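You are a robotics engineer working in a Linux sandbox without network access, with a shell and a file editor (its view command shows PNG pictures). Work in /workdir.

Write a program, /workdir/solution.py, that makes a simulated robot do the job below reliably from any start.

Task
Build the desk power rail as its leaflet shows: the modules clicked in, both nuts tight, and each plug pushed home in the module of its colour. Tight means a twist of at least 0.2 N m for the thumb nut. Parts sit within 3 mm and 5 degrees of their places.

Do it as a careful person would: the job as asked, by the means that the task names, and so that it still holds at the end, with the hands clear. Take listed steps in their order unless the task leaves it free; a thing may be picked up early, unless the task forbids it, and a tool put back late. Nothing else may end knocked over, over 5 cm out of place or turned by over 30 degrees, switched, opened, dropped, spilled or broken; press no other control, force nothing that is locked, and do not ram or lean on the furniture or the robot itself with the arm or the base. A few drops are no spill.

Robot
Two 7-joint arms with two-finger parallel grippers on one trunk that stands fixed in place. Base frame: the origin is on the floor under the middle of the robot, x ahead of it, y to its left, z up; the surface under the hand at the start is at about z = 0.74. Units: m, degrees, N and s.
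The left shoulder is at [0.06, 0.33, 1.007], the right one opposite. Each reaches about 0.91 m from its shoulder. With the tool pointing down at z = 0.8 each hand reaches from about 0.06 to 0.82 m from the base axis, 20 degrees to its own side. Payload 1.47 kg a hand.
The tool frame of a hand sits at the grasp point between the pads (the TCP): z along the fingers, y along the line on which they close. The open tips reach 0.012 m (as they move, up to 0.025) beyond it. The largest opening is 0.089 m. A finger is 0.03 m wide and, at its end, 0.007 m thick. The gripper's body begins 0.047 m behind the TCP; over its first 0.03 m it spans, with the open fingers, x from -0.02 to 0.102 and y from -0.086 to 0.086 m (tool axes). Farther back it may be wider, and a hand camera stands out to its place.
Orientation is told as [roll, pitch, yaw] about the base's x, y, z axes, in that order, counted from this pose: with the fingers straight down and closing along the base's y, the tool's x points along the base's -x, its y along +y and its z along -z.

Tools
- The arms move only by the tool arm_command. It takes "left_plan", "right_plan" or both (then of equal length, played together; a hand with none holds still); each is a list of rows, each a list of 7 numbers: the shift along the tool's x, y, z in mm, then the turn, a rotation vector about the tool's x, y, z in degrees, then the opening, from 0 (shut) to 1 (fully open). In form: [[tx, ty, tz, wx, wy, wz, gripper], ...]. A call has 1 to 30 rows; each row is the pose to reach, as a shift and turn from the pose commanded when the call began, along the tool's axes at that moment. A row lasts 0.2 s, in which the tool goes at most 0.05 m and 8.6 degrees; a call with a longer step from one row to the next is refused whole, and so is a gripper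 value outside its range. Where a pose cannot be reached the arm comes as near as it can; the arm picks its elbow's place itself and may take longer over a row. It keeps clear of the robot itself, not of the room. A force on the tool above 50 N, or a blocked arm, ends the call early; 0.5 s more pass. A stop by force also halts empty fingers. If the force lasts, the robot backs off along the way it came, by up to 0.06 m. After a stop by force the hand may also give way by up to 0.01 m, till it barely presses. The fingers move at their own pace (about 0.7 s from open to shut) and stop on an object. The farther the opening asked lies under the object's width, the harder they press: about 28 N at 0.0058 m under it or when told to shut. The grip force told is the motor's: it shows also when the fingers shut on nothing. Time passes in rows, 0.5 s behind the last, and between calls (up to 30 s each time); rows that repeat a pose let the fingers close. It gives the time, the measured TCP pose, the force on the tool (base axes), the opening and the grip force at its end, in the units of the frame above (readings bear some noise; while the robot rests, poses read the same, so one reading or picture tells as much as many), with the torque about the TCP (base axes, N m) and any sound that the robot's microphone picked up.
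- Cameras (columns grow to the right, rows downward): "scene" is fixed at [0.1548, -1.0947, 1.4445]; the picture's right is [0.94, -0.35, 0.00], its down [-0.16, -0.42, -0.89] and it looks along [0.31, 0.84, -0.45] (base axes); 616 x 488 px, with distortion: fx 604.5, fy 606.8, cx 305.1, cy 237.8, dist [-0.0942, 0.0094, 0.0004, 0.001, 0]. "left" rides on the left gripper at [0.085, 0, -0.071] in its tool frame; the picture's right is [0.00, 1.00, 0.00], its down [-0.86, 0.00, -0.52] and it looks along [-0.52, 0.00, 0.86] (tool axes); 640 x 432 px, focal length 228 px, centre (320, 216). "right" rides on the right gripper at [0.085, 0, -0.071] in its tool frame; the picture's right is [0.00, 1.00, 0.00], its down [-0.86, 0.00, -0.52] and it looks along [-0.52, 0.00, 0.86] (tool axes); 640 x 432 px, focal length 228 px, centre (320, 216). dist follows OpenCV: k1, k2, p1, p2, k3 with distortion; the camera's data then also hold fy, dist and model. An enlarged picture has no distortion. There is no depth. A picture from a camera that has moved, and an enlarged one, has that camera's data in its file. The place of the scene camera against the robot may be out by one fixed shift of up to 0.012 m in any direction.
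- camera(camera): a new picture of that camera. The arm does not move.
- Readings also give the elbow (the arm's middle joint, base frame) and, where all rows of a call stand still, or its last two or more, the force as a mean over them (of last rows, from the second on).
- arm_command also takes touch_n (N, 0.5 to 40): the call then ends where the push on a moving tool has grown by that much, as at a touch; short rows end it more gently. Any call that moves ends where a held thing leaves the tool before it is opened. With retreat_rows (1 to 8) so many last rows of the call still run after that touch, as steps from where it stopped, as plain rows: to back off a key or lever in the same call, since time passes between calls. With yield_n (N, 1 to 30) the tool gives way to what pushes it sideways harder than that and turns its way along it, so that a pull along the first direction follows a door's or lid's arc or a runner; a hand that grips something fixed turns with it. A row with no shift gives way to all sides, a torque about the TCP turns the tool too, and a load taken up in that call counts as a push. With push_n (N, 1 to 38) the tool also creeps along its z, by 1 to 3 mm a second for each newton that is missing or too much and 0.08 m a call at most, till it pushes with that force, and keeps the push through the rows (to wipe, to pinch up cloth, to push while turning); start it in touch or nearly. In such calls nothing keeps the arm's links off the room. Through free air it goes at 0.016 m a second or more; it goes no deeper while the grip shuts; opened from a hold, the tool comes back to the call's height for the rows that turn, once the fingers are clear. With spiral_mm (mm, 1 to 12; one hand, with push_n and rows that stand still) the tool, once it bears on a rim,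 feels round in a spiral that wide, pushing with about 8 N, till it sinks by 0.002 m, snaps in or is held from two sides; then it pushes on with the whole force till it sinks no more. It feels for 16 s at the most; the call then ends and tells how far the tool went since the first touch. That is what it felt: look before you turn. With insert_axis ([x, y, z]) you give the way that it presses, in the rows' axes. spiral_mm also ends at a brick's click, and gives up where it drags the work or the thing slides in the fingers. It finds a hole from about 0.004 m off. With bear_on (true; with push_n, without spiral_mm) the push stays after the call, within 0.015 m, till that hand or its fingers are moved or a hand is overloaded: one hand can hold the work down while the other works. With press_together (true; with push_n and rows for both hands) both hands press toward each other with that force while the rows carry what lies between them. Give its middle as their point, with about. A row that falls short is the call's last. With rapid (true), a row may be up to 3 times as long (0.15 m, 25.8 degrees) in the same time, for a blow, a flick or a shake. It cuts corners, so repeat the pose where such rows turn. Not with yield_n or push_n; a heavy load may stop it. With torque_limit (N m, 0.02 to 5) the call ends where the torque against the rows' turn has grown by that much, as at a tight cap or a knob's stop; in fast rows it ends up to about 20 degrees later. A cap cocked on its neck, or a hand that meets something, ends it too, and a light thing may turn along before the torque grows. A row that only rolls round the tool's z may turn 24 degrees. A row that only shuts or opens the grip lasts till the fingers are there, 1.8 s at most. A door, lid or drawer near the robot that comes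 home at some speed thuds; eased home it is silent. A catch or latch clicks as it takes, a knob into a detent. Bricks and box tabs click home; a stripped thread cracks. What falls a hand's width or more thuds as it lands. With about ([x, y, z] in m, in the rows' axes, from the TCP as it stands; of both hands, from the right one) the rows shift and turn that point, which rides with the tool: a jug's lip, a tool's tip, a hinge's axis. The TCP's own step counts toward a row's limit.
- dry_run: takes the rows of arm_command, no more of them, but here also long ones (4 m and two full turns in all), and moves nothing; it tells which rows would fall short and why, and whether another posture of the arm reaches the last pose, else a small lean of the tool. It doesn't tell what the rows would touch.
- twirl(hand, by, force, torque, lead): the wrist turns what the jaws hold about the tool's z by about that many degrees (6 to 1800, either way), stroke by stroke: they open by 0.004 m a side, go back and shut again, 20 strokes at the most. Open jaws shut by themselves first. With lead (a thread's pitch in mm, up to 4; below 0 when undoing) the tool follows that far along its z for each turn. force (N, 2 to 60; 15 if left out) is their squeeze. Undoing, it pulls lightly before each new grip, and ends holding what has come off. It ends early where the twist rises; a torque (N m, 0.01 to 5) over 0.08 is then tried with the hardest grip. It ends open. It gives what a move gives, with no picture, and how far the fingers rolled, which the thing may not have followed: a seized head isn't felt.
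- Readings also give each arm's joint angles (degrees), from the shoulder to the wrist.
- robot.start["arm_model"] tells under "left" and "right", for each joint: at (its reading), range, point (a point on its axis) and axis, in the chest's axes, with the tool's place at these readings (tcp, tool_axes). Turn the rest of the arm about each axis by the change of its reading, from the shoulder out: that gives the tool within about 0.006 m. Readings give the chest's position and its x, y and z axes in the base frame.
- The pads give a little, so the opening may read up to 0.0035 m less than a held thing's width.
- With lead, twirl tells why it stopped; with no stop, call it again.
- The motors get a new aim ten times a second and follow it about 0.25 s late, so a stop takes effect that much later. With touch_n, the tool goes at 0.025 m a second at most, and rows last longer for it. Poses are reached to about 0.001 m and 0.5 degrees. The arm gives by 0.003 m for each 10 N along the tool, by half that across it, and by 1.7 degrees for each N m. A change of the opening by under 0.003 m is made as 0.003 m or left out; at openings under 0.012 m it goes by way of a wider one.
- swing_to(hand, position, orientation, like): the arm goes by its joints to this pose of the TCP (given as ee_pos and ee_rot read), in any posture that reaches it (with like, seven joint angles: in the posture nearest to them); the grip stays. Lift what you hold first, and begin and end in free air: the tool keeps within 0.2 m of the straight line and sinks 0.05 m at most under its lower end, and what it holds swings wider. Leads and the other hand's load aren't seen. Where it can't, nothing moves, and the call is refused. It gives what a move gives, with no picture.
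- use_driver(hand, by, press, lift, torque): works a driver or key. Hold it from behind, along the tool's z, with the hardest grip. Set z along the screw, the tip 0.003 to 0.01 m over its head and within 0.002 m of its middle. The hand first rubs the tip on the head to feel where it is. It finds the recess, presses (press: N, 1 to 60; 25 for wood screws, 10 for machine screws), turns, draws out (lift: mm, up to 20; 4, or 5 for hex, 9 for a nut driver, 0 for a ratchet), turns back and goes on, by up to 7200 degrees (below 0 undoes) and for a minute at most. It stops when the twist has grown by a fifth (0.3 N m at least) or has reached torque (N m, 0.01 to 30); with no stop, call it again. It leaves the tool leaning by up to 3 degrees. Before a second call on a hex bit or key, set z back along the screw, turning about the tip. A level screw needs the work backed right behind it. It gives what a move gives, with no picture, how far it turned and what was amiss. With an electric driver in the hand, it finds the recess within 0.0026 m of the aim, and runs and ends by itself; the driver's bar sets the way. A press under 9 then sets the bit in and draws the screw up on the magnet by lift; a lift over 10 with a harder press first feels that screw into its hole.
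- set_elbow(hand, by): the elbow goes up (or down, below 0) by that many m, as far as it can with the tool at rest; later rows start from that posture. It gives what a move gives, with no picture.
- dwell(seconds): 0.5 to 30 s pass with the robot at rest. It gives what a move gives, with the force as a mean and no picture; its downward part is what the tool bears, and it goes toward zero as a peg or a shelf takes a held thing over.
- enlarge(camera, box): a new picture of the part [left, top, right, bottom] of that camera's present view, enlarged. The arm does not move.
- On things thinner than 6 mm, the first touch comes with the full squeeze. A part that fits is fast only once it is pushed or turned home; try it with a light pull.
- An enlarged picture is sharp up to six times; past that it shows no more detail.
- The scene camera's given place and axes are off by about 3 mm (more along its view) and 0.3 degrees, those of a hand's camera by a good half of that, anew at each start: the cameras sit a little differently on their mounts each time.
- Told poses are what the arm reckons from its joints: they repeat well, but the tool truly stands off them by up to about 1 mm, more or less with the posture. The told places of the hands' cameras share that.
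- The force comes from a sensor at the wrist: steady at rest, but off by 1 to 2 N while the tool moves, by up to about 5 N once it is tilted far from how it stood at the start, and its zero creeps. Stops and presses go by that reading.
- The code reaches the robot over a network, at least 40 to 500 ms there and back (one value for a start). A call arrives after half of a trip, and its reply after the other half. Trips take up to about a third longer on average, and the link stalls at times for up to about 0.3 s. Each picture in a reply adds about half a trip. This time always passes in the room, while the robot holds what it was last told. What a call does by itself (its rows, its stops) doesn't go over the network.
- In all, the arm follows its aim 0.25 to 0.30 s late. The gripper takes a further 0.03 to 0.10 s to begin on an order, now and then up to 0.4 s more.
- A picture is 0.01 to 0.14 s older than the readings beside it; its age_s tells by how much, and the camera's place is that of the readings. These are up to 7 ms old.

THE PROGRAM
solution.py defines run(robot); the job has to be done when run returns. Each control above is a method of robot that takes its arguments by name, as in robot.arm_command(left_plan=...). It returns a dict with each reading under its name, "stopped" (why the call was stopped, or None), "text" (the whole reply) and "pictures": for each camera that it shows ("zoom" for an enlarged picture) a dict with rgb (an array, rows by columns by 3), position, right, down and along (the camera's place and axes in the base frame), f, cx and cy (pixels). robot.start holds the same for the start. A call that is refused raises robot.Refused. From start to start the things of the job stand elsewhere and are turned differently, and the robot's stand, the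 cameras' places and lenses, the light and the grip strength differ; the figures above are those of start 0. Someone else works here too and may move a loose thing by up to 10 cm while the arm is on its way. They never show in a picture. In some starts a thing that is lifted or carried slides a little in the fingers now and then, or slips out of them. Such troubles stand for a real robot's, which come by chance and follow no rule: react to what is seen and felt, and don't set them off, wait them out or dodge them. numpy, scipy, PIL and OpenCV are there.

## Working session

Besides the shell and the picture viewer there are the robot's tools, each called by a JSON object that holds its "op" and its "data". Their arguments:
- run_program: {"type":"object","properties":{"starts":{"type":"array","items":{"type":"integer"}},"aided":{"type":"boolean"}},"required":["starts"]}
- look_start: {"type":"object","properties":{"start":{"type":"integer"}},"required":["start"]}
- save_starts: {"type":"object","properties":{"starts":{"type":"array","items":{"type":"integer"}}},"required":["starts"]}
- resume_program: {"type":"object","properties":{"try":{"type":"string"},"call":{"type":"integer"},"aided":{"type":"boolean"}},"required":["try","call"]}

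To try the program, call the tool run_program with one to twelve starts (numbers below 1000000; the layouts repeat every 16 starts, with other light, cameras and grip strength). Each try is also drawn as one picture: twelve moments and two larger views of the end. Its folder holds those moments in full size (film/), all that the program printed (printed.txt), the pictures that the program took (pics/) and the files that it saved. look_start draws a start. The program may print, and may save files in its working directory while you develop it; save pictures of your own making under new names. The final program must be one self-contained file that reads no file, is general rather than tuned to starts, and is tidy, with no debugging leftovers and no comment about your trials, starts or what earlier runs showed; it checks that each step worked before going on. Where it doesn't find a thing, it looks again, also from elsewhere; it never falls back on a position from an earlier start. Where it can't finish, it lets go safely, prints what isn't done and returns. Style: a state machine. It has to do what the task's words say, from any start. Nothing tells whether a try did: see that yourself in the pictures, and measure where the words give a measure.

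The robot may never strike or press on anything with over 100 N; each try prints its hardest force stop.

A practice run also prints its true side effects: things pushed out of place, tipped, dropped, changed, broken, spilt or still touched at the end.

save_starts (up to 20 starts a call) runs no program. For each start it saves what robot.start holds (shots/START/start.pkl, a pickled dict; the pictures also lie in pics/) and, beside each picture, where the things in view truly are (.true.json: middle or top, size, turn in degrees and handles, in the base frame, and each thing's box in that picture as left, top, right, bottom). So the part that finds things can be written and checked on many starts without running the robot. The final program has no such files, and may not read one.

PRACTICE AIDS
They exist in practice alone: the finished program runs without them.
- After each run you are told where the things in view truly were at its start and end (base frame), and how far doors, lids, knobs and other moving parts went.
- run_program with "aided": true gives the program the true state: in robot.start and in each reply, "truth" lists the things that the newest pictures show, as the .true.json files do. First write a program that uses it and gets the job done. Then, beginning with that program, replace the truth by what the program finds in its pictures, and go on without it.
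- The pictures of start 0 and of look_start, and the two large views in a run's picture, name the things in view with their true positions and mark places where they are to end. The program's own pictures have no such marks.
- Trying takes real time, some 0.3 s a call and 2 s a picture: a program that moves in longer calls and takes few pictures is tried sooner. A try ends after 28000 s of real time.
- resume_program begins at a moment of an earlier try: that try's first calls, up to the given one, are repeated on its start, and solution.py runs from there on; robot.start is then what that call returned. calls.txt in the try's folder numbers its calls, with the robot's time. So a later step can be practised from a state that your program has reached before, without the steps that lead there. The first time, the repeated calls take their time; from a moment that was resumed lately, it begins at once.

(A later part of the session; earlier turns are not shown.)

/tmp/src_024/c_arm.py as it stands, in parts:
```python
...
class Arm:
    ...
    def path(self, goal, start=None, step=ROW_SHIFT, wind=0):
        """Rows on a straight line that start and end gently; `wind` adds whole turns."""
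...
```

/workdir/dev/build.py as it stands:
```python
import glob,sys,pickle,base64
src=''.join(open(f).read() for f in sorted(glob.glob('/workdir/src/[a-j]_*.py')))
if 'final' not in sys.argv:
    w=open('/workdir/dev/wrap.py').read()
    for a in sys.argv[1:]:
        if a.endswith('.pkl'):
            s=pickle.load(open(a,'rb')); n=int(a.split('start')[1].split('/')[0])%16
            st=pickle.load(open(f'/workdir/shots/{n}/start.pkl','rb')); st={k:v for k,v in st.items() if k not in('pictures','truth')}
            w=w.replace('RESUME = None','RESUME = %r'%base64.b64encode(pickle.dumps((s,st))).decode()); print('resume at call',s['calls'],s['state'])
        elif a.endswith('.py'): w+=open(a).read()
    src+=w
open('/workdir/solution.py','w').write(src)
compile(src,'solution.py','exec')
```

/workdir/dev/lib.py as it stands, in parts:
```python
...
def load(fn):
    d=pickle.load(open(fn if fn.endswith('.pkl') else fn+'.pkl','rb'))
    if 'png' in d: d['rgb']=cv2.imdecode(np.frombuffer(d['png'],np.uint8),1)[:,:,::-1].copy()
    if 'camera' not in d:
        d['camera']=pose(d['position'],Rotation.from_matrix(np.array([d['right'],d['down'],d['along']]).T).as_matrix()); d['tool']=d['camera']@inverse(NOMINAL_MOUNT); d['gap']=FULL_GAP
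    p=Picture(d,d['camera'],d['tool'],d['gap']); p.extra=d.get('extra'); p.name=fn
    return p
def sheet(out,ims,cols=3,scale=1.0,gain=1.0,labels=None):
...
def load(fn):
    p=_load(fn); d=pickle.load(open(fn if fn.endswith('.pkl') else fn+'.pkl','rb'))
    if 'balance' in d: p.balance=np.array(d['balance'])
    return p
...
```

```bash
cd /workdir && md5sum solution.py && cat > dev/sheet.py <<'E'
import sys,glob,os,cv2,numpy as np
d='runs/'+sys.argv[1]; a,b=int(sys.argv[2]),int(sys.argv[3])
ps=sorted(glob.glob(d+'/pics/*.png'),key=lambda p:int(os.path.basename(p).split('_')[0]))
ps=[p for p in ps if a<=int(os.path.basename(p).split('_')[0])<=b]
tiles=[]
for p in ps:
    im=cv2.resize(cv2.imread(p),(320,216)); cv2.putText(im,os.path.basename(p)[:-4],(4,16),0,0.55,(0,255,255),2); tiles.append(im)
while len(tiles)%6: tiles.append(np.zeros_like(tiles[0]))
cv2.imwrite('view/sheet.png',np.vstack([np.hstack(tiles[i:i+6]) for i in range(0,len(tiles),6)]))
print(len(ps))
E
ls runs/027_start231/pics | grep png | sort -n | tail -1; python3 dev/sheet.py 027_start231 850 1100; cat src/c_arm.py
```

```text
49ba14233a3e5888a924a628287dedab  solution.py
1033_zoom.png
45


# ---------------------------------------------------------- arms and cameras

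FULL_GAP = 88.8 * MM
ROW_SHIFT, ROW_TURN = 40 * MM, 8.0
GIVE_PER_NEWTON, SPREAD_PER_NEWTON = 0.65 * MM, 0.25 * MM
NOMINAL_MOUNT = pose([0.085, 0, -0.071], np.array([Y, -unit([0.8563, 0, 0.5165]), unit([-0.5165, 0, 0.8563])]).T)


class Setback(Exception):
    """A step did not work out; the state machine looks again and retries."""


class Dropped(Setback):
    """The part has left the fingers."""


class OutOfReach(Setback):
    """The arm fell short of a pose."""


class Picture:
    """A pinhole picture with the pose of its camera and of the hand that took it."""

    def __init__(self, shot, camera, tool, gap, balance=(0.0, 0.0)):
        self.rgb, self.balance = shot["rgb"], np.asarray(balance)
        self.f, self.centre = shot["f"], np.array([shot["cx"], shot["cy"]])
        self.camera, self.tool, self.gap, self.fingers = camera, tool, gap, finger_shape(gap)
        self.size = np.array(self.rgb.shape[1::-1])
        self.field = EdgeField(self)

    @property
    def eye(self):
        return self.camera[:3, 3]

    def project(self, points):
        local = (np.asarray(points) - self.eye) @ self.camera[:3, :3]
        return self.centre + self.f * local[..., :2] / np.maximum(local[..., 2:], 1e-3) - 0.5


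class Link:
    """The robot's calls, keeping the newest readings and whether a snap has been heard."""

    def __init__(self, robot):
        self.robot, self.readings, self.snapped = robot, robot.start, False

    def __call__(self, name, **arguments):
        try:
            reply = getattr(self.robot, name)(**arguments)
        except self.robot.Refused as refusal:
            raise Setback(f"{name} was refused: {refusal}") from refusal
        if "left_ee_pos" in reply:
            self.readings = reply
        self.snapped |= any(line.startswith("heard") and "snap" in line for line in reply["text"].splitlines())
        return reply


class Arm:
    """One arm with its gripper and camera."""

    def __init__(self, link, side):
        self.link, self.side = link, side
        self.sign = 1 if side == "left" else -1
        start = link.readings
        chest = pose(start["chest position"], np.array(start["chest axes"]).T)
        self.chain = Kinematics(start["arm_model"][side], chest)
        self.aim, self.opening = self.tool, FULL_GAP
        self.holding, self.arrivals, self.zero = False, 0, np.zeros(3)
        self.home = pose([0.36, self.sign * 0.42, 1.0], hand_down(180))
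        self.mount, self.told_mounts, self.balance = NOMINAL_MOUNT, [], np.zeros(2)

    def read(self, name):
        return self.link.readings[f"{self.side}_{name}"]

    @property
    def tool(self):
        R = Rotation.from_euler("xyz", self.read("ee_rot"), degrees=True).as_matrix()
        return pose(self.read("ee_pos"), R @ FINGERS_DOWN)

    @property
    def joints(self):
        return np.radians(self.read("joint angles"))

    @property
    def gap(self):
        return self.read("finger_gap")

    @property
    def force(self):
        return np.array(self.read("contact_force")) - self.zero

    @property
    def awry(self):
        """Whether the arm has drifted far from its elbow-up posture."""
        q, slack = self.chain.solve([self.aim])
        return slack[0] > 0 and np.degrees(np.abs(q[0] - self.joints))[[2, 4]].max() > 60

    def play(self, poses, **options):
        """Run through the poses, a row each; tells whether a touch or a search ended the call."""
        while poses:
            start, local = self.aim, [inverse(self.aim) @ T for T in poses[:30]]
            wide = [i for i, T in enumerate(local) if i and np.linalg.norm(rotvec(T[:3, :3])) > 165]
            rows = [[*map(float, T[:3, 3] / MM), *map(float, rotvec(T[:3, :3])), float(self.opening / FULL_GAP)]
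                    for T in local[:min(wide, default=30)]]
            reply = self.link("arm_command", **{f"{self.side}_plan": rows}, **options)
            self.aim, poses, stop = poses[len(rows) - 1], poses[len(rows):], reply["stopped"] or ""
            short = "out of reach" in reply["text"]
            if "on the row's line" in stop:
                way = unit((self.aim - start)[:3, 3])
                self.aim = shifted(self.aim, way * (way @ (self.tool - self.aim)[:3, 3]))
            elif stop or short:
                self.aim, self.arrivals = self.tool, 0
            if "left the tool" in stop and self.holding:
                raise Dropped("the part slipped from the fingers")
            if stop and not options and "left the tool" not in stop or "passed its limit" in stop:
                raise Setback(stop)
            if short:
                raise OutOfReach("a pose was out of reach")
            if stop:
                return True
        return False

    def path(self, goal, start=None, step=ROW_SHIFT, wind=0):
        """Rows on a straight line that start and end gently; `wind` adds whole turns."""
        start = self.aim if start is None else start
        tilts = [align(-Z, T[:3, 2]) for T in (start, goal)]
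        yaw = rotvec(tilts[1].T @ goal[:3, :3] @ start[:3, :3].T @ tilts[0])[2] + 360 * wind
        leans = [rotvec(t) for t in tilts]
        shift = goal[:3, 3] - start[:3, 3]
        way, sweep = np.linalg.norm(shift) + 1e-9, abs(yaw) + np.linalg.norm(leans[1] - leans[0]) + 1e-9
        length = max(way / step, sweep / ROW_TURN, 1e-6)
        ease = min(1.0, length * min(3 * MM / way, 1.5 / sweep))
        marks = [0.0]
        while marks[-1] < length - 1e-9:
            left = length - marks[-1]
            marks.append(marks[-1] + (left if left < 1.7 * ease and len(marks) > 1 else
                                      min(1.0, ease + 1.5 * marks[-1], max(ease, 0.55 * left), left)))
        poses = []
        for s in 1 - np.array(marks[-2::-1]) / length:
            lean = Rotation.from_rotvec(leans[0] + s * (leans[1] - leans[0]), degrees=True).as_matrix()
            poses.append(pose(start[:3, 3] + s * shift, lean @ turn(Z, s * yaw) @ tilts[0].T @ start[:3, :3]))
        return poses

    def arrive(self, poses):
        """Play a path through free air; what the readings show of a drift of the aim is averaged in."""
        for _ in range(3):
            self.play(poses)
            shift, twist = apart(self.tool, poses[-1])
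            astray = shift > 2 * MM or twist > 1.2
            self.arrivals = 1 if astray else self.arrivals + 1
            self.aim = blend(self.aim, self.tool, max(1 / self.arrivals, 0.15))
            if not astray:
                break
            poses = self.path(poses[-1])
        self.zero = self.zero + self.force

    def line(self, goal):
        self.arrive(self.path(goal))

    def withdraw(self, shift):
        """Move off by a shift, or by as much of it as is in reach."""
        with contextlib.suppress(OutOfReach):
            self.line(shifted(self.aim, shift))

    def feel(self, shift, force=4):
        """Shift the tool slowly until it touches something; tells whether it did."""
        return self.play(self.path(shifted(self.aim, shift), step=5 * MM), touch_n=force)

    def bear(self, rows, force):
        """Press straight down with this force, while going through rows that may lead to the side."""
        self.play(rows, push_n=force, insert_axis=(self.aim[:3, :3].T @ -Z).tolist())
        depth = self.tool[2, 3] - self.force[2] * GIVE_PER_NEWTON
        self.aim, self.arrivals = pose([*self.aim[:2, 3], depth], self.aim[:3, :3]), 0

    def sidestep(self, shift):
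        return [shifted(self.aim, share * shift) for share in (0.4, 0.7, 0.9, 1, 1)]

    def push(self, force, aside=0.0):
        """Press down, making up for the arm's outward give under load and easing off what presses sideways."""
        load = self.force * (self.force[2] > 1)
        inward = unit((self.chain.shoulder - self.aim[:3, 3]) * [1, 1, 0])
        shift = inward * SPREAD_PER_NEWTON * (force - load[2]) + load * [1, 1, 0] * 0.3 * MM
        self.bear(self.sidestep(shift + aside), force)

    def rub(self, radius):
        """Press down lightly and go round in a spiral, out to this radius (mm) and back to the middle."""
        radii = radius * MM * (1 - np.abs(np.linspace(-1, 1, round(10 * radius))))
        self.bear([shifted(self.aim, r * turn(Z, 45 * k) @ X) for k, r in enumerate([*radii[1:], 0])], 8)

    def unload(self):
        """Take back the arm's wind-up after a push."""
        self.bear(self.sidestep((self.tool - self.aim)[:3, 3] * [1, 1, 0]), 2)

    def set_opening(self, gap):
        gap = float(np.clip(gap, 0, FULL_GAP))
        if abs(gap - self.opening) > 1 * MM:
            self.opening = gap
            self.play([self.aim])

    def follows(self, poses):
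        """The least slack of the joints along these poses, from the present posture."""
        q, least = self.joints[None], []
        for T in poses[::-3][::-1]:
            q, miss = self.chain.converge(T[None], q, 4, settle=0.02)
            least.append(self.chain.slack(q)[0] if miss[0] < 2 * MM else -90.0)
        return min(least[len(least) // 4:])

    def swing(self, goal):
        q, _ = self.chain.solve([goal])
        euler = Rotation.from_matrix(goal[:3, :3] @ FINGERS_DOWN).as_euler("xyz", degrees=True)
        reply = self.link("swing_to", hand=self.side, position=goal[:3, 3].tolist(),
                          orientation=euler.tolist(), like=np.degrees(q[0]).tolist())
        self.aim = self.tool if reply["stopped"] else goal

    def twirl(self, degrees, **options):
        """Turn a nut stroke by stroke; tells whether the twist rose to the torque asked for."""
        reply = self.link("twirl", hand=self.side, by=degrees, **options)
        self.aim, self.opening, self.arrivals = self.tool, self.gap, 0
        return "rose to the torque" in reply["text"]

    def wrap(self, shot):
        axes = np.array([shot["right"], shot["down"], shot["along"]]).T
        told = pose(shot["position"], Rotation.from_matrix(axes).as_matrix())
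        self.told_mounts.append(inverse(self.tool) @ told)
        mounts = np.array(self.told_mounts)
        mean = pose(mounts[:, :3, 3].mean(axis=0), Rotation.from_matrix(mounts[:, :3, :3]).mean().as_matrix())
        tool = told @ inverse(mean)
        return Picture(shot, tool @ self.mount, tool, self.gap, self.balance)

    def picture(self, pixel=(320, 216), zoom=1.0):
        """A picture, enlarged round a pixel of the full view."""
        if zoom <= 1:
            return self.wrap(self.link("camera", camera=self.side)["pictures"][self.side])
        half = np.array([320, 216]) / zoom
        middle = np.clip(pixel, half, np.array([640, 432]) - half)
        box = [*map(float, middle - half), *map(float, middle + half)]
        return self.wrap(self.link("enlarge", camera=self.side, box=box)["pictures"]["zoom"])

    def close_up(self, point, span):
        """A picture that shows about `span` metres from top to bottom round the point."""
        local = apply(inverse(self.tool @ self.mount), point)
        zoom = np.clip(432 * local[2] / (228 * span), 1.0, 6.0)
        return self.picture(np.array([320, 216]) + 228 * local[:2] / local[2], zoom)

    def calibrate(self):
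        """Find how the camera sits on the hand, from the edges of the open finger tips."""
        pictures = [self.picture((column, 300), 4) for column in (210, 430)]
        for picture in pictures:
            picture.camera = NOMINAL_MOUNT
        starts = [pose(NOMINAL_MOUNT[:3, 2] * k * MM) for k in (-3, 0, 3)]
        leeway = (5, 5, 5, 0.15, 0.15, 0.15)
        score, T = max((fit(FINGER_TIPS, T, pictures, WIDE + FINE, leeway)[::-1] for T in starts), key=first)
        if score > 0.3:
            self.mount = inverse(T) @ NOMINAL_MOUNT
        return score > 0.3
```

View /workdir/view/sheet.png

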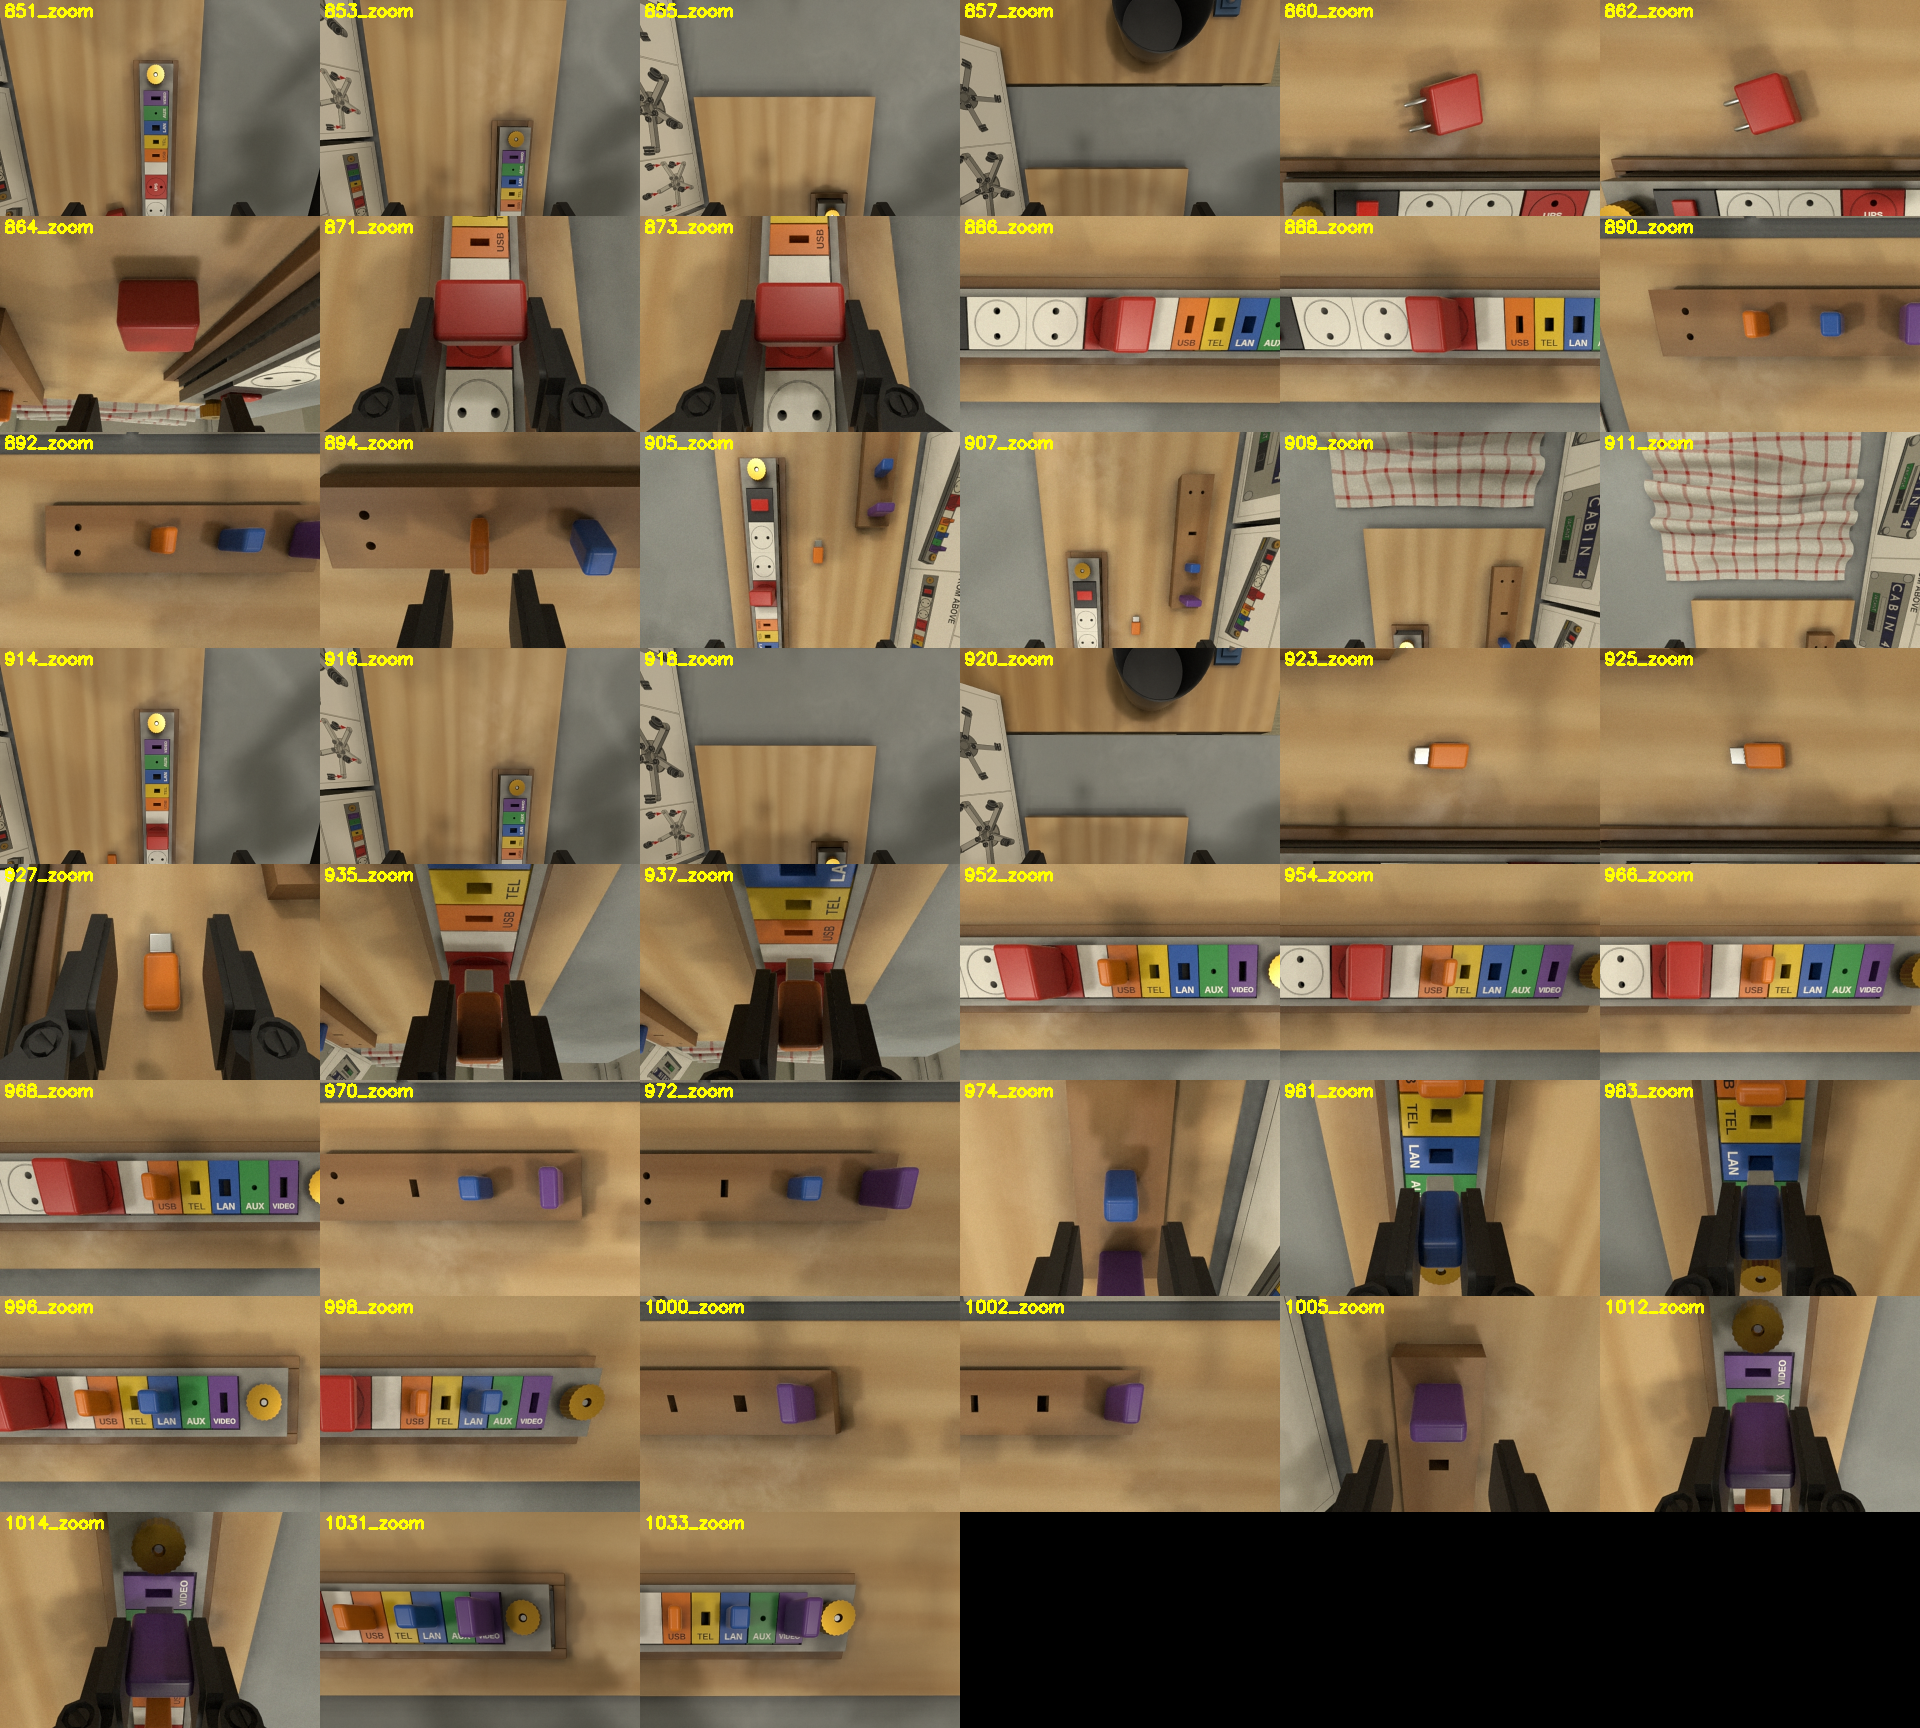

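```bash
cd /workdir && cp -r src /tmp/src_027 && python3 dev/build.py && python3 -c "import solution" && echo ok
```

```text
ok
```

{"op": "run_program", "data": {"starts": [228,230,231], "aided": false}}

```text
start 228: the program ran to its end; ended at 2202 s after 821 calls; force stops 0; side effects: none; picture: runs/028_start228/film.png
truly, at the start (base frame, m): end block middle [0.749, -0.14, 0.769], turned 14.0 degrees; end block middle [0.705, -0.245, 0.769], turned -90.0 degrees; rail fascia middle [0.625, -0.035, 0.763], turned -90.0 degrees; switch module middle [0.628, 0.242, 0.774], turned -118.0 degrees; white socket module middle [0.43, 0.192, 0.762], turned 79.0 degrees; white socket module middle [0.574, 0.354, 0.772], turned -12.0 degrees; red socket module middle [0.7, 0.041, 0.772], turned -72.0 degrees; blank module middle [0.463, -0.34, 0.769], turned 179.0 degrees; usb module middle [0.683, -0.335, 0.769], turned 39.0 degrees; phone module middle [0.736, -0.405, 0.769], turned -36.0 degrees; network module middle [0.6, -0.442, 0.751], turned -97.0 degrees; audio module middle [0.573, -0.356, 0.769], turned -70.0 degrees; video module middle [0.456, -0.399, 0.769], turned 171.0 degrees; thumb nut middle [0.733, -0.348, 0.765], turned 5.0 degrees; thumb nut middle [0.761, -0.23, 0.765], turned -1.0 degrees; red charger middle [0.71, 0.265, 0.787], turned -90.0 degrees
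truly, at the end (base frame, m): end block middle [0.529, -0.217, 0.774], turned 90.0 degrees; rail fascia middle [0.53, -0.036, 0.782], turned -90.0 degrees; switch module middle [0.531, 0.102, 0.779], turned -90.0 degrees; white socket module middle [0.53, 0.01, 0.777], turned 90.0 degrees; white socket module middle [0.53, 0.056, 0.777], turned 90.0 degrees; red socket module middle [0.53, -0.036, 0.777], turned -90.0 degrees; blank module middle [0.53, -0.07, 0.777], turned 90.0 degrees; usb module middle [0.53, -0.093, 0.777], turned -90.0 degrees; phone module middle [0.53, -0.116, 0.777], turned -90.0 degrees; network module middle [0.53, -0.139, 0.777], turned -90.0 degrees; audio module middle [0.529, -0.162, 0.777], turned -90.0 degrees; video module middle [0.529, -0.185, 0.777], turned -90.0 degrees; thumb nut middle [0.529, -0.216, 0.795], turned 105.0 degrees; thumb nut middle [0.531, 0.146, 0.795], turned -45.0 degrees; red charger middle [0.53, -0.036, 0.8], turned -90.0 degrees; orange usb stick middle [0.53, -0.093, 0.8], turned -90.0 degrees
Setback with the video module, could not take the part: the video module has moved.
Setback with the video module, could not look closely at the part: the video module is not where it was seen.
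The power rail is built.

start 230: the program ran to its end; ended at 1930 s after 811 calls; force stops 0; side effects: none; picture: runs/028_start230/film.png
truly, at the start (base frame, m): end block middle [0.743, -0.209, 0.769], turned 166.0 degrees; end block middle [0.707, -0.28, 0.769], turned -11.0 degrees; rail fascia middle [0.61, -0.111, 0.763], turned -87.0 degrees; switch module middle [0.52, 0.227, 0.774], turned 150.0 degrees; white socket module middle [0.684, 0.336, 0.763], turned -82.0 degrees; white socket module middle [0.458, 0.133, 0.772], turned 19.0 degrees; red socket module middle [0.456, -0.044, 0.772], turned -36.0 degrees; blank module middle [0.508, -0.49, 0.762], turned -90.0 degrees; usb module middle [0.392, -0.331, 0.751], turned 170.0 degrees; phone module middle [0.685, -0.467, 0.769], turned -104.0 degrees; network module middle [0.742, -0.469, 0.769], turned -92.0 degrees; audio module middle [0.746, -0.396, 0.769], turned -33.0 degrees; video module middle [0.444, -0.492, 0.751], turned -150.0 degrees; thumb nut middle [0.567, -0.359, 0.765], turned 93.0 degrees; thumb nut middle [0.616, -0.41, 0.765], turned -2.0 degrees; red charger middle [0.71, 0.215, 0.787], turned -90.0 degrees
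truly, at the end (base frame, m): end block middle [0.531, 0.096, 0.774], turned 90.0 degrees; end block middle [0.529, -0.266, 0.774], turned 90.0 degrees; rail fascia middle [0.53, -0.085, 0.782], turned -90.0 degrees; switch module middle [0.531, 0.052, 0.779], turned -90.0 degrees; white socket module middle [0.53, 0.007, 0.777], turned 90.0 degrees; white socket module middle [0.53, -0.04, 0.777], turned -90.0 degrees; red socket module middle [0.53, -0.085, 0.777], turned -90.0 degrees; blank module middle [0.53, -0.12, 0.777], turned -90.0 degrees; usb module middle [0.53, -0.143, 0.777], turned -90.0 degrees; phone module middle [0.53, -0.166, 0.777], turned -90.0 degrees; network module middle [0.53, -0.189, 0.777], turned -90.0 degrees; audio module middle [0.53, -0.211, 0.777], turned -90.0 degrees; video module middle [0.529, -0.235, 0.777], turned -90.0 degrees; thumb nut middle [0.531, 0.096, 0.795], turned -163.0 degrees; thumb nut middle [0.529, -0.266, 0.795], turned 103.0 degrees; red charger middle [0.531, -0.085, 0.8], turned -90.0 degrees
The power rail is built.

start 231: the program ran to its end; ended at 1971 s after 869 calls; force stops 0; side effects: none; picture: runs/028_start231/film.png
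truly, at the start (base frame, m): end block middle [0.696, -0.059, 0.769], turned 53.0 degrees; end block middle [0.709, 0.113, 0.769], turned 142.0 degrees; rail fascia middle [0.625, 0.115, 0.763], turned -90.0 degrees; switch module middle [0.43, 0.293, 0.764], turned 176.0 degrees; white socket module middle [0.716, 0.489, 0.772], turned 20.0 degrees; white socket module middle [0.571, 0.482, 0.772], turned 54.0 degrees; red socket module middle [0.465, 0.37, 0.772], turned 133.0 degrees; blank module middle [0.577, -0.156, 0.769], turned 124.0 degrees; usb module middle [0.6, -0.195, 0.772], turned -90.0 degrees; phone module middle [0.703, -0.251, 0.769], turned 162.0 degrees; network module middle [0.428, -0.239, 0.751], turned 59.0 degrees; audio module middle [0.495, -0.146, 0.769], turned 144.0 degrees; video module middle [0.532, -0.312, 0.754], turned -32.0 degrees; thumb nut middle [0.606, -0.314, 0.747], turned -107.0 degrees; thumb nut middle [0.548, -0.234, 0.765], turned 3.0 degrees; red charger middle [0.71, 0.415, 0.787], turned -90.0 degrees
truly, at the end (base frame, m): end block middle [0.53, -0.066, 0.774], turned 90.0 degrees; end block middle [0.529, 0.295, 0.774], turned -90.0 degrees; rail fascia middle [0.53, 0.114, 0.782], turned -90.0 degrees; switch module middle [0.529, 0.252, 0.779], turned 90.0 degrees; white socket module middle [0.53, 0.206, 0.777], turned -90.0 degrees; white socket module middle [0.53, 0.16, 0.777], turned 90.0 degrees; red socket module middle [0.53, 0.114, 0.777], turned -90.0 degrees; blank module middle [0.53, 0.079, 0.777], turned 90.0 degrees; usb module middle [0.53, 0.057, 0.777], turned -90.0 degrees; phone module middle [0.53, 0.033, 0.777], turned -90.0 degrees; network module middle [0.53, 0.011,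 0.777], turned -90.0 degrees; audio module middle [0.53, -0.012, 0.777], turned -90.0 degrees; video module middle [0.53, -0.035, 0.777], turned -90.0 degrees; thumb nut middle [0.53, -0.066, 0.795], turned 75.0 degrees; thumb nut middle [0.529, 0.296, 0.795], turned -59.0 degrees; red charger middle [0.53, 0.114, 0.8], turned -90.0 degrees
Setback with the audio module, could not set the part on the table for a better grasp: the part slipped from the fingers.
Setback with the first thumb nut, could not set the part on the table for a better grasp: the part slipped from the fingers.
The power rail is built.
```

```bash
cd /workdir && cat > dev/map.py <<'E'
import sys,glob,os,json
d='runs/'+sys.argv[1]; a,b=int(sys.argv[2]),int(sys.argv[3])
calls=[l.split() for l in open(d+'/calls.txt') if l[0].isdigit()]
ps=sorted(glob.glob(d+'/pics/*_zoom.json'),key=lambda p:int(os.path.basename(p).split('_')[0]))
k=0;t0=0;out=[]
for c in calls:
    n,t,name=int(c[0]),float(c[1]),c[3]
    s=f'{n}:{name[:3]}({t-t0:.1f})'; t0=t
    if name=='enlarge':
        j=json.load(open(ps[k])); s+=f"[{os.path.basename(ps[k])[:-10]} {[round(v,3) for v in j['position']]}]"; k+=1
    if len(c)>4: s+=' '+' '.join(c[4:])
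    if a<=n<=b: out.append(s)
print(' '.join(out))
E
head -3 runs/027_start231/calls.txt; python3 dev/map.py 027_start231 800 912; echo; grep -n -v -E "arm_command$|enlarge$|camera$" runs/027_start231/calls.txt | cut -c1-200; grep -n -v -E "arm_command$|enlarge$|camera$|twirl" runs/027_start230/calls.txt | cut -c1-200; grep -c PRESS runs/0*/log.txt | grep -v ":0"
```

```text
1 3.2 s swing_to
2 6.5 s swing_to
3 9.9 s arm_command
800:enl(0.1)[864 [0.641, 0.069, 0.835]] 801:arm(1.5) 802:arm(2.0) 803:arm(1.8) 804:arm(1.0) 805:arm(1.4) 806:arm(5.1) 807:enl(0.1)[871 [0.527, 0.136, 0.971]] 808:arm(1.7) 809:enl(0.0)[873 [0.528, 0.136, 0.959]] 810:arm(1.6) 811:arm(1.6) 812:arm(1.6) 813:arm(6.6) 814:arm(1.6) 815:arm(1.6) 816:arm(1.6) 817:arm(1.6) 818:arm(1.0) 819:arm(1.8) 820:arm(5.0) 821:arm(1.2) 822:enl(0.1)[886 [0.528, 0.194, 0.999]] 823:arm(2.4) 824:enl(0.1)[888 [0.528, 0.034, 0.999]] 825:arm(4.6) 826:enl(0.1)[890 [0.71, 0.274, 0.986]] 827:arm(2.5) 828:enl(0.2)[892 [0.71, 0.433, 0.986]] 829:arm(4.5) 830:enl(0.1)[894 [0.795, 0.353, 0.926]] 831:arm(1.5) 832:arm(1.8) 833:arm(1.2) 834:arm(1.0) 835:arm(1.5) 836:arm(4.3) 837:arm(1.8) 838:arm(3.8) 839:arm(1.4) 840:enl(0.1)[905 [0.591, 0.184, 1.102]] 841:arm(2.5) 842:enl(0.1)[907 [0.591, 0.324, 1.103]] 843:arm(2.5) 844:enl(0.0)[909 [0.591, 0.463, 1.102]] 845:arm(2.5) 846:enl(0.1)[911 [0.591, 0.593, 1.102]] 847:arm(4.1) 848:arm(4.3) 849:enl(0.1)[914 [0.526, -0.003, 1.097]] 850:arm(2.3) 851:enl(0.1)[916 [0.591, -0.097, 1.098]] 852:arm(2.5) 853:enl(0.1)[918 [0.592, -0.237, 1.099]] 854:arm(2.5) 855:enl(0.1)[920 [0.591, -0.367, 1.098]] 856:arm(12.3) 857:arm(3.0) 858:enl(0.1)[923 [0.621, 0.263, 0.959]] 859:arm(2.5) 860:enl(0.1)[925 [0.622, 0.102, 0.96]] 861:arm(6.3) 862:enl(0.1)[927 [0.622, 0.141, 0.939]] 863:arm(1.6) 864:arm(1.8) 865:arm(1.0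) 866:arm(1.0) 867:arm(1.4) 868:arm(6.7) 869:arm(3.0) 870:enl(0.2)[935 [0.528, -0.075, 0.878]] 871:arm(1.9) 872:enl(0.1)[937 [0.528, -0.075, 0.866]] 873:arm(1.7) 874:arm(1.6) 875:arm(1.6) 876:arm(6.6) 877:arm(1.6) 878:arm(1.6) 879:arm(1.6) 880:arm(1.6) 881:arm(1.6) 882:arm(1.0) 883:arm(1.8) 884:arm(4.5) 885:arm(1.4) 886:enl(0.1)[952 [0.529, -0.024, 0.998]] 887:arm(2.5) 888:enl(0.1)[954 [0.528, 0.136, 0.999]] 889:arm(3.8) 890:arm(1.7) 891:arm(1.6) 892:arm(1.6) 893:arm(1.6) 894:arm(1.6) 895:arm(1.7) 896:arm(1.1) 897:arm(1.8) 898:arm(2.3) 899:arm(1.4) 900:enl(0.1)[966 [0.52, 0.127, 1.001]] 901:arm(2.5) 902:enl(0.1)[968 [0.52, -0.033, 1.001]] 903:arm(4.7) 904:enl(0.1)[970 [0.71, 0.219, 0.987]] 905:arm(2.4) 906:enl(0.1)[972 [0.71, 0.379, 0.986]] 907:arm(6.6) 908:enl(0.1)[974 [0.71, 0.385, 0.928]] 909:arm(1.6) 910:arm(1.8) 911:arm(1.0) 912:arm(1.0)

1:1 3.2 s swing_to
2:2 6.5 s swing_to
122:122 245.5 s swing_to
207:207 416.1 s swing_to
215:215 430.7 s swing_to
324:324 620.8 s swing_to
330:330 630.5 s swing_to
335:335 642.2 s swing_to
385:385 727.7 s swing_to
400:400 758.5 s swing_to
451:451 850.4 s swing_to
656:656 1296.1 s twirl
659:659 1357.3 s twirl
662:662 1391.8 s twirl
711:711 1478.7 s swing_to
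719:719 1499.4 s swing_to
739:739 1590.4 s twirl
742:742 1659.8 s twirl
745:745 1686.5 s twirl
752:752 1711.2 s twirl
1:1 3.4 s swing_to
2:2 6.6 s swing_to
112:112 237.0 s swing_to
148:148 301.3 s swing_to
206:206 416.1 s swing_to
325:325 632.2 s swing_to
352:352 693.0 s swing_to
357:357 706.0 s swing_to
403:403 782.7 s swing_to
423:423 822.6 s swing_to
431:431 837.9 s swing_to
499:499 957.9 s swing_to
779:779 1806.3 s swing_to
runs/010_start34/log.txt:2
runs/012_start32/log.txt:4
runs/012_start33/log.txt:3
runs/012_start37/log.txt:22
runs/014_start38/log.txt:1
runs/014_start40/log.txt:2
runs/014_start41/log.txt:3
runs/014_start42/log.txt:1
runs/014_start44/log.txt:6
runs/014_start45/log.txt:1
runs/014_start46/log.txt:3
runs/015_start55/log.txt:1
runs/015_start58/log.txt:2
runs/015_start59/log.txt:1
runs/015_start62/log.txt:1
runs/020_start48/log.txt:4
runs/020_start49/log.txt:1
runs/020_start50/log.txt:1
runs/020_start57/log.txt:5
runs/020_start60/log.txt:1
runs/020_start61/log.txt:1
runs/021_start130/log.txt:2
runs/021_start178/log.txt:1
runs/021_start60/log.txt:1
runs/022_start60/log.txt:1
runs/023_start200/log.txt:1
runs/023_start201/log.txt:1
runs/023_start203/log.txt:1
runs/023_start204/log.txt:1
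runs/024_start208/log.txt:1
runs/024_start213/log.txt:1
```

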